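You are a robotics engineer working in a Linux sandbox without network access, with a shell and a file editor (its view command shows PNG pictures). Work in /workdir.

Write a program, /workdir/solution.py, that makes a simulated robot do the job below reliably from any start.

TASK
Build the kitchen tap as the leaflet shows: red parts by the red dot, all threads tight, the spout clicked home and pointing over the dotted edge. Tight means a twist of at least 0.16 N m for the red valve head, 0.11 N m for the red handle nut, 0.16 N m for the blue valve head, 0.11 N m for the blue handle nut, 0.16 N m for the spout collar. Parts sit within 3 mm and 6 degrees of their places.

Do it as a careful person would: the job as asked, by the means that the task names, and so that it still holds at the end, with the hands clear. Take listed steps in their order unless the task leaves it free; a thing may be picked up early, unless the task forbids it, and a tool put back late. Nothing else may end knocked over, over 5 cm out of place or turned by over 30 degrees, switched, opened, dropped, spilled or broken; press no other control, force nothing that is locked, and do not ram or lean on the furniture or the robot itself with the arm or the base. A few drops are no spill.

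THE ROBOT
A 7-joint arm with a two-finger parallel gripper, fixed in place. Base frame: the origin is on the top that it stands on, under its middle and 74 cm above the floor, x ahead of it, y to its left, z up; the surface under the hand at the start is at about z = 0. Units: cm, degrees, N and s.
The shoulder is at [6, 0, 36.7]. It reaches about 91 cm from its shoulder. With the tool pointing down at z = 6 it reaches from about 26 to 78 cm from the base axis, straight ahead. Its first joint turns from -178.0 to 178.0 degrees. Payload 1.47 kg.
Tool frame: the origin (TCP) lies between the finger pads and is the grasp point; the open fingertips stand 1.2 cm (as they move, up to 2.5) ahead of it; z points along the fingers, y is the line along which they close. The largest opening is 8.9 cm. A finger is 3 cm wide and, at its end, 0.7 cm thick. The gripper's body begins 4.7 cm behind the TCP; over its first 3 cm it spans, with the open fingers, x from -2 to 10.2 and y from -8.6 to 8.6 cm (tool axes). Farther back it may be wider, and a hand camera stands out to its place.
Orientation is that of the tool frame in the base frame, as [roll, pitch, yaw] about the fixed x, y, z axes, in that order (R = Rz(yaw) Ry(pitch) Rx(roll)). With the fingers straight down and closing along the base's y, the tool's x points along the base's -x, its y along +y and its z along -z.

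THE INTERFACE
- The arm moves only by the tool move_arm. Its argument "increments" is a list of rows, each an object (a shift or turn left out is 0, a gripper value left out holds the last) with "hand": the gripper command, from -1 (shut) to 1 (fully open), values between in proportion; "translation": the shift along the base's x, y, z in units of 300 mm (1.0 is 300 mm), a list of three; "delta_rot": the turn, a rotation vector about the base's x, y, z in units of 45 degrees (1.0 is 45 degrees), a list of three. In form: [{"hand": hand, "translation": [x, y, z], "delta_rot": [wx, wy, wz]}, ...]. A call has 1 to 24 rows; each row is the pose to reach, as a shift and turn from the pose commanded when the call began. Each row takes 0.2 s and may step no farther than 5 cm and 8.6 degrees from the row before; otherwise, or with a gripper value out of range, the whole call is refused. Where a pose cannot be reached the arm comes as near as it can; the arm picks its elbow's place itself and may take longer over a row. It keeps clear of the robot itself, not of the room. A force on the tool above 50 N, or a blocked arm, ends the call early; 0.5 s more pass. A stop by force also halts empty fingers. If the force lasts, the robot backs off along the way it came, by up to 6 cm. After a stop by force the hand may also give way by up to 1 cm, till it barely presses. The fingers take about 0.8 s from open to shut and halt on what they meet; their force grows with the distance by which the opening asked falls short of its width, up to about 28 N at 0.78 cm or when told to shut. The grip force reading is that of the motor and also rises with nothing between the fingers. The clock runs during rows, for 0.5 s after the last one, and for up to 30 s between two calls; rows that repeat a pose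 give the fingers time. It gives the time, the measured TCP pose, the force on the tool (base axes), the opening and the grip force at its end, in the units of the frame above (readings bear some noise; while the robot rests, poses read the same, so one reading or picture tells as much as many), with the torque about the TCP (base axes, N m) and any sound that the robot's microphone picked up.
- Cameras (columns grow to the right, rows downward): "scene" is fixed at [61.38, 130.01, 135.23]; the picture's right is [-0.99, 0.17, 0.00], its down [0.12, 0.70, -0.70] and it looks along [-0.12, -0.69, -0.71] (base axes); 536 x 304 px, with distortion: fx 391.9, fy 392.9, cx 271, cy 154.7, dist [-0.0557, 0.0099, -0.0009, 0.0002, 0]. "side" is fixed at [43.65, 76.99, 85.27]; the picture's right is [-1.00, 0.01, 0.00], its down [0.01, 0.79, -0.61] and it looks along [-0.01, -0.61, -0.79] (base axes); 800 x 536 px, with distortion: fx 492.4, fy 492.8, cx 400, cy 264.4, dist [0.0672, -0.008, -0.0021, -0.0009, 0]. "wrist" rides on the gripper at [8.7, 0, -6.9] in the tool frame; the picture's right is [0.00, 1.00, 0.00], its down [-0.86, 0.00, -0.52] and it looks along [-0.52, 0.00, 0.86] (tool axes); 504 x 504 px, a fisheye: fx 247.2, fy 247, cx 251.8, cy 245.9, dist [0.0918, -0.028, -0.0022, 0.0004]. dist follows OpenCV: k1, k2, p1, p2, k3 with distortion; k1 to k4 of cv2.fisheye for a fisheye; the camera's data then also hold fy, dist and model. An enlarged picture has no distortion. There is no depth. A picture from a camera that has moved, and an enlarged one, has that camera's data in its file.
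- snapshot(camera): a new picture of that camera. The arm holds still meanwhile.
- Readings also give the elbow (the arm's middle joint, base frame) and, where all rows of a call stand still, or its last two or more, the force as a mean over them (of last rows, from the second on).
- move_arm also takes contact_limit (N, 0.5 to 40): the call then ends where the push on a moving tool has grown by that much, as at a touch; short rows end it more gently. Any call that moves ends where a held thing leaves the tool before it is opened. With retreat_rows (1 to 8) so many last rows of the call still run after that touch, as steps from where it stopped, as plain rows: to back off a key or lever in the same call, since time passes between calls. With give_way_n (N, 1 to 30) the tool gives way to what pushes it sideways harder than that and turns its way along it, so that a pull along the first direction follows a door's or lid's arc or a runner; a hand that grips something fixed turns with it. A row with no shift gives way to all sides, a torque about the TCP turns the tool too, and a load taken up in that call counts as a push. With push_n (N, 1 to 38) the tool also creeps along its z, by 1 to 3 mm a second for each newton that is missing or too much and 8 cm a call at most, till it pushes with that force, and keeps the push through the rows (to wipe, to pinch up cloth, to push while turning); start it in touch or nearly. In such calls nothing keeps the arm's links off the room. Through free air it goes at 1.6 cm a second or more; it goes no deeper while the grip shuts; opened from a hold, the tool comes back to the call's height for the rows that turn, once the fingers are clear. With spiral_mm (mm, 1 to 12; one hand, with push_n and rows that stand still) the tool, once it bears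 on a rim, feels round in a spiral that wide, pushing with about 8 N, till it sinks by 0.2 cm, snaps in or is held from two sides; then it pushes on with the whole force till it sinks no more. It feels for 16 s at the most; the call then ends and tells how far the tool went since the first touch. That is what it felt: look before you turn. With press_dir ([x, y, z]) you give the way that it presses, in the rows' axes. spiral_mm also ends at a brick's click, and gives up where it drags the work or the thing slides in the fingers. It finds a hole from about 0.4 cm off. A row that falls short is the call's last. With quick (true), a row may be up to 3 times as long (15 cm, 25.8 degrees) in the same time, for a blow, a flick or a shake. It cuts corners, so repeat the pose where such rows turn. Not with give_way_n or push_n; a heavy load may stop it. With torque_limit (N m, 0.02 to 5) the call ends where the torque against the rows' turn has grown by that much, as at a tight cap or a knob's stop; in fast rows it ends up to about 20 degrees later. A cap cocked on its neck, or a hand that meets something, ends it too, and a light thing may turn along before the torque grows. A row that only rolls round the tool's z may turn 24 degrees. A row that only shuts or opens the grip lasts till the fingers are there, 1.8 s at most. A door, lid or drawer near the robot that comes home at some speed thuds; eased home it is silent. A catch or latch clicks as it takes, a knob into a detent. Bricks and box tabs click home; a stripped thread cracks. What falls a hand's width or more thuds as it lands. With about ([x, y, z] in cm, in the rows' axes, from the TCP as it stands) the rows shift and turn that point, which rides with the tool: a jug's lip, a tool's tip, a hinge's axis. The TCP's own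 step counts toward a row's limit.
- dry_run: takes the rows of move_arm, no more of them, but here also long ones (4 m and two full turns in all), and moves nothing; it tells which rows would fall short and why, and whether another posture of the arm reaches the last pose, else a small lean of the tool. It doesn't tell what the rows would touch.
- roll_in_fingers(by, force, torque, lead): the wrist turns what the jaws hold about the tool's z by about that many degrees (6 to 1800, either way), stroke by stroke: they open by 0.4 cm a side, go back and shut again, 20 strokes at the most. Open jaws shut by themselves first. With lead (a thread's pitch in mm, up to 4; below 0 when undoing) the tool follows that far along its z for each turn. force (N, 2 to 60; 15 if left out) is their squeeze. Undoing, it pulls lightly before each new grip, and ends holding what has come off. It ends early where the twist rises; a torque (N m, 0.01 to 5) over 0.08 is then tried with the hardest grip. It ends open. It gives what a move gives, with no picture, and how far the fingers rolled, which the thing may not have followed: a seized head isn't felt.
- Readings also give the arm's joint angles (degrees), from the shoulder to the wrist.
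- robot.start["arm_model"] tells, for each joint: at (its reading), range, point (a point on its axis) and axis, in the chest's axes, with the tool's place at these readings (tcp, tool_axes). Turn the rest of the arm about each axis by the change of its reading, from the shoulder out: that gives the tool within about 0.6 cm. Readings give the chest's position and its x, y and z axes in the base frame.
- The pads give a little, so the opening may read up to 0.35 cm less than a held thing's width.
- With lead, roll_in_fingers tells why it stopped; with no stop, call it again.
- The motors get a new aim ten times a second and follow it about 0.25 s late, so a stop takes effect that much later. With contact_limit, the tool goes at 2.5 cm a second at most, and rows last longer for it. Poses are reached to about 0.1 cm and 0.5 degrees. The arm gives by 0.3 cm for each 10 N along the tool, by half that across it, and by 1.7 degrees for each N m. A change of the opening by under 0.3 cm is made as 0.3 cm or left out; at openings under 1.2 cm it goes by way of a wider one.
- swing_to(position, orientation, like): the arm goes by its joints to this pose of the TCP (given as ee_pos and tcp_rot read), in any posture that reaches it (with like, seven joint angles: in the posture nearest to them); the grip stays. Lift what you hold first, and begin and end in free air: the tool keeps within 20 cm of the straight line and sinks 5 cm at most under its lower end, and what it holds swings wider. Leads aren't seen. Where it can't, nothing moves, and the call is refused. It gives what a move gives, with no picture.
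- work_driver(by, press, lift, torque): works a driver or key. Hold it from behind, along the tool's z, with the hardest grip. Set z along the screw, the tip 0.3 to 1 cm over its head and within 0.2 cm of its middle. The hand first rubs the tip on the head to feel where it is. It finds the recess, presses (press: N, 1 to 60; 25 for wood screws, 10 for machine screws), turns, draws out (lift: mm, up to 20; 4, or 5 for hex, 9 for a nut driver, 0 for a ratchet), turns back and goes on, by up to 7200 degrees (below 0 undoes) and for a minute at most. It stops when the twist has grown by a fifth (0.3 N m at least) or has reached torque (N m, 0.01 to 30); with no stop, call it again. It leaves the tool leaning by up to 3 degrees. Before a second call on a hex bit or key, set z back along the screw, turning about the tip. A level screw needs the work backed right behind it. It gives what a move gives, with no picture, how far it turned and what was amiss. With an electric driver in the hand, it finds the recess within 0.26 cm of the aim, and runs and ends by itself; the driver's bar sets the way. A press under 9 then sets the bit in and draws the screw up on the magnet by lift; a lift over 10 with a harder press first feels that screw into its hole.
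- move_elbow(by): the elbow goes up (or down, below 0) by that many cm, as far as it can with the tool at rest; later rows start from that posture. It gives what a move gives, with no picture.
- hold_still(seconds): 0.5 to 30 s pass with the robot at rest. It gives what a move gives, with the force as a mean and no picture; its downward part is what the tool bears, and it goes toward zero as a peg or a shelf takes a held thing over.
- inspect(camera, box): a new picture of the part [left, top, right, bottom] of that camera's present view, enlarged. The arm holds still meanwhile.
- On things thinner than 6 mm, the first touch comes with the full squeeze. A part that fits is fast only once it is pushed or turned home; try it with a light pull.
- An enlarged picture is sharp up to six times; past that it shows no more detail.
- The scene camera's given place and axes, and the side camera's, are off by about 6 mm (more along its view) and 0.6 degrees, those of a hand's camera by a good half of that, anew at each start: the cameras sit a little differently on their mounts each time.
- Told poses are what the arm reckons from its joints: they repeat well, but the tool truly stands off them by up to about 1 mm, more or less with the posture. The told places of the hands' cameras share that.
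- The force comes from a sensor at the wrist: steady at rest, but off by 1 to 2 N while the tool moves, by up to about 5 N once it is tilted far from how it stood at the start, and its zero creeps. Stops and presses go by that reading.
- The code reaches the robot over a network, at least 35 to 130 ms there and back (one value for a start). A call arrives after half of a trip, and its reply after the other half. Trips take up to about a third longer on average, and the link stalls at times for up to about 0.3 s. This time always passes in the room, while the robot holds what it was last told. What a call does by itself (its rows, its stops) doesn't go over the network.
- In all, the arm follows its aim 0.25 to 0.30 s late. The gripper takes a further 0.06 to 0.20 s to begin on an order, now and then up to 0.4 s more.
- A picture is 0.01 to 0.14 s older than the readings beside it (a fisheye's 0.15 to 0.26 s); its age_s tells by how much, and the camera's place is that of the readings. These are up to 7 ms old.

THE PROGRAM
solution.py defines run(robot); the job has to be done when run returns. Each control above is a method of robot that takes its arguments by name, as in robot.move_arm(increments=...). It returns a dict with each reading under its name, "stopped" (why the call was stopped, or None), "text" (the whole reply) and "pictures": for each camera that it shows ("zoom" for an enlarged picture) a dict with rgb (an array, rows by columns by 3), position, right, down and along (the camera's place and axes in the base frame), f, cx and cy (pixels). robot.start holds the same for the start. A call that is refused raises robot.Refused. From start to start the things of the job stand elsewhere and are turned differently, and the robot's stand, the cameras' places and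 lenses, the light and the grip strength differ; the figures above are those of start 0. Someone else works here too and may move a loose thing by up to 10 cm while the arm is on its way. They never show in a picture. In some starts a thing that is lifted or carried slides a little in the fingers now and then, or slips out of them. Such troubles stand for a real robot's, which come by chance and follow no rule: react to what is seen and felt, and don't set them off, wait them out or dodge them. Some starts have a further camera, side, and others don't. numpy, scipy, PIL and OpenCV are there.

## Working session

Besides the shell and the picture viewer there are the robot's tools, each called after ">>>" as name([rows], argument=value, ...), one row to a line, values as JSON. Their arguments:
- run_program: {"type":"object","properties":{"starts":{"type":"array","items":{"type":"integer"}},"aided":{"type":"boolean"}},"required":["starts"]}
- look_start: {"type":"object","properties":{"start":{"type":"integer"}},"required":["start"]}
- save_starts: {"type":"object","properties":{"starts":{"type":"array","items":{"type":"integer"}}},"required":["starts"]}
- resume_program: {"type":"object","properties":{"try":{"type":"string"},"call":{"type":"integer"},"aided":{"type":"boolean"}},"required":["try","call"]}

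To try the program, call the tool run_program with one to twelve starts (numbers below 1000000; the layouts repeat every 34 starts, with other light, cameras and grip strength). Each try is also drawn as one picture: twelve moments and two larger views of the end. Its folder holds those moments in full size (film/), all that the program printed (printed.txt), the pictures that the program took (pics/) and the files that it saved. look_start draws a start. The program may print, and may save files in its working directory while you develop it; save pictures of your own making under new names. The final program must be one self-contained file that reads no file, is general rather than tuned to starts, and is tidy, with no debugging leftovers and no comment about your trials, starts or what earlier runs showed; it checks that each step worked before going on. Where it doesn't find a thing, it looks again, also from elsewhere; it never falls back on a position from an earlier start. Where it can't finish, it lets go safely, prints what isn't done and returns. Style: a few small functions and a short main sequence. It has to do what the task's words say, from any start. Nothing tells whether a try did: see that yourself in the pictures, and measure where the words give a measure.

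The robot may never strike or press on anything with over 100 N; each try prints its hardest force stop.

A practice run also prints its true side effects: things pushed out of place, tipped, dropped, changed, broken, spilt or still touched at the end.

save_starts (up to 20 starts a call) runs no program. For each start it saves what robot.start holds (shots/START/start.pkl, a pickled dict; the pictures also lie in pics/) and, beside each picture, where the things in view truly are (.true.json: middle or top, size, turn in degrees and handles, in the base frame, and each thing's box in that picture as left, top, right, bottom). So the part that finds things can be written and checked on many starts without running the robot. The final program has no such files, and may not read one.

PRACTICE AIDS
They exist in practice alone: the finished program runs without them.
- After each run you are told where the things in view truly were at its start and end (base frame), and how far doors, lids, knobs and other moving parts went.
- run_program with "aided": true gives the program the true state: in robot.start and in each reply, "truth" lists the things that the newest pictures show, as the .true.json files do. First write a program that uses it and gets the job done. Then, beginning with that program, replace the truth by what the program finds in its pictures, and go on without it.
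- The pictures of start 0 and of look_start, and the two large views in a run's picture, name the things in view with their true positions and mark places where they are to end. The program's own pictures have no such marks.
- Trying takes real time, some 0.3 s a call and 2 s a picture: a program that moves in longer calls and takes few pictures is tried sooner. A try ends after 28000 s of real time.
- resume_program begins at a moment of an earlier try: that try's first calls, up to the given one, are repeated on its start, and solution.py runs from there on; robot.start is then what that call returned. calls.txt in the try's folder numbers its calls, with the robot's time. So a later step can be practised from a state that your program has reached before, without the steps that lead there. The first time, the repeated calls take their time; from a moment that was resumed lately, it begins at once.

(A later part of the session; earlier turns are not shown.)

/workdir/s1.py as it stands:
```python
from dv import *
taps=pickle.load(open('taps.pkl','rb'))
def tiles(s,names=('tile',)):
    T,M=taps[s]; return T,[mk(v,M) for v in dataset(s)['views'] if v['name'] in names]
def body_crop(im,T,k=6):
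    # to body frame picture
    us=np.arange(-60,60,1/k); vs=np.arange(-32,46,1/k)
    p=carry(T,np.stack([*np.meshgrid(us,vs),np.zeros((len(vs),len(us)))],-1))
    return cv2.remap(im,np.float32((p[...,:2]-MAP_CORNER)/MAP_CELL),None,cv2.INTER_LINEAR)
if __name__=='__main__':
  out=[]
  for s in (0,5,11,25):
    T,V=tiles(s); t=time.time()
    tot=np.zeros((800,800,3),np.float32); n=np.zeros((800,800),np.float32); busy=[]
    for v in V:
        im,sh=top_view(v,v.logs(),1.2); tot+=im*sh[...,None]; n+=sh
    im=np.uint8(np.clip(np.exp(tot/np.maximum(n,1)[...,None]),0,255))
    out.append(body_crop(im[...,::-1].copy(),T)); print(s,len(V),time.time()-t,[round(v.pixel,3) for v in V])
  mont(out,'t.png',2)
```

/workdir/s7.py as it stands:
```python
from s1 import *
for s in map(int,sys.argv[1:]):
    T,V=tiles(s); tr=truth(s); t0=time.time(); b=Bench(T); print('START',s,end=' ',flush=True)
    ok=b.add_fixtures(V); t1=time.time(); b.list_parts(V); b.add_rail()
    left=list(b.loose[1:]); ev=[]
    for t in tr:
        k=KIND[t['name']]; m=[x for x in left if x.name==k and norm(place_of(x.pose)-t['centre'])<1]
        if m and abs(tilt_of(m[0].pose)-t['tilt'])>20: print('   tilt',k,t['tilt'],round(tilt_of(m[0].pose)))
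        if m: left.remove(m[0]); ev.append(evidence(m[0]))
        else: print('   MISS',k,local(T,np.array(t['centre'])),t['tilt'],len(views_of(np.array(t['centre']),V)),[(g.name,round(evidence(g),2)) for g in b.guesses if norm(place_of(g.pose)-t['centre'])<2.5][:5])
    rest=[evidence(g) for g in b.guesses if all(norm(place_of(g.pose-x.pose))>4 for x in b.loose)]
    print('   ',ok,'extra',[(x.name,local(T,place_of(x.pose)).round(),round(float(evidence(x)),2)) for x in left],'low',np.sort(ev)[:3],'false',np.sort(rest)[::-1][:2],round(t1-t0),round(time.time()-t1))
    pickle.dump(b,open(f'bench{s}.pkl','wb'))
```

View /workdir/t.png

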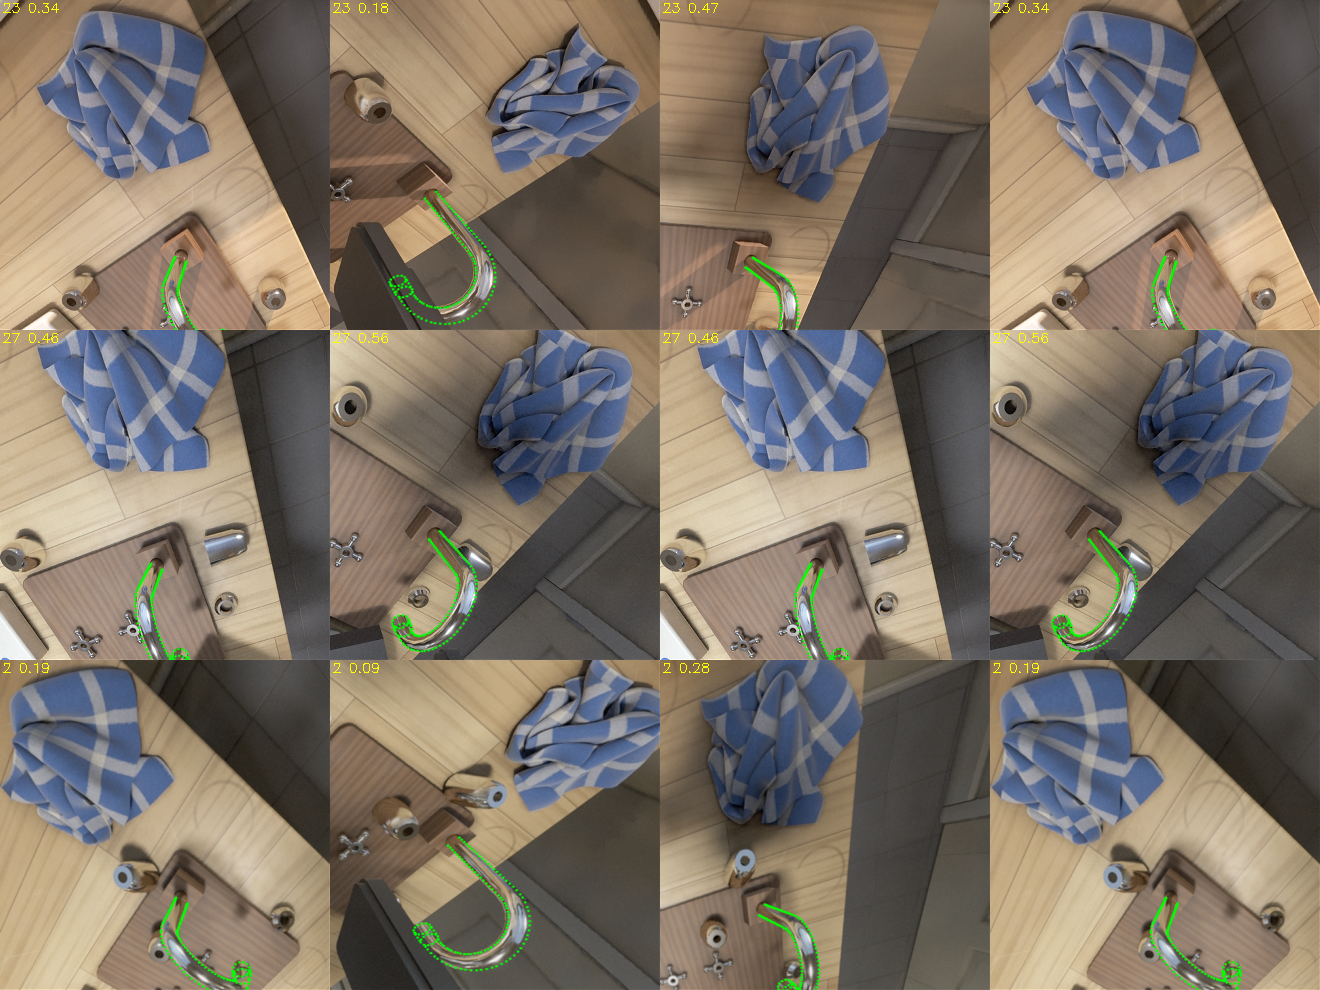

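```bash
cd /workdir && top -bn1 -H | head -12 | tail -6; pkill -f s7.py; sed -i '1a import faulthandler; faulthandler.dump_traceback_later(40*len(sys.argv)*4,exit=True)' s7.py; sed 's/40\*len(sys.argv)\*4/45/' s7.py > s7b.py; ./py s7b.py 10 2>&1 | tail -12 | cut -c1-200
```

```text
  PID USER      PR  NI    VIRT    RES    SHR S  %CPU  %MEM     TIME+ COMMAND
 3711 agent     20   0  765060 311124  50504 R  96.9   7.6   9:53.64 python3.13
 3720 root      20   0       0      0      0 I   4.8   0.0   0:00.04 kworker/0+
    1 root      10 -10   65508  13244  10036 S   0.0   0.3   0:00.25 process_a+
  301 root      20   0   65508  13244  10036 S   0.0   0.3   0:00.24 vsock-con+
  302 root      10 -10   65508  13244  10036 S   0.0   0.3   0:00.68 forker
START 10 Timeout (0:00:45)!
Thread 0x00007f47208c6780 (most recent call first):
  File "/workdir/tap.py", line 54 in turn
  File "/workdir/tap.py", line 89 in turned
  File "/workdir/tap.py", line 544 in fit
  File "/workdir/tap.py", line 736 in refine
  File "/workdir/tap.py", line 755 in recognise
  File "/workdir/tap.py", line 825 in recognise
  File "/workdir/tap.py", line 871 in list_parts
  File "/workdir/s7b.py", line 5 in <module>
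```

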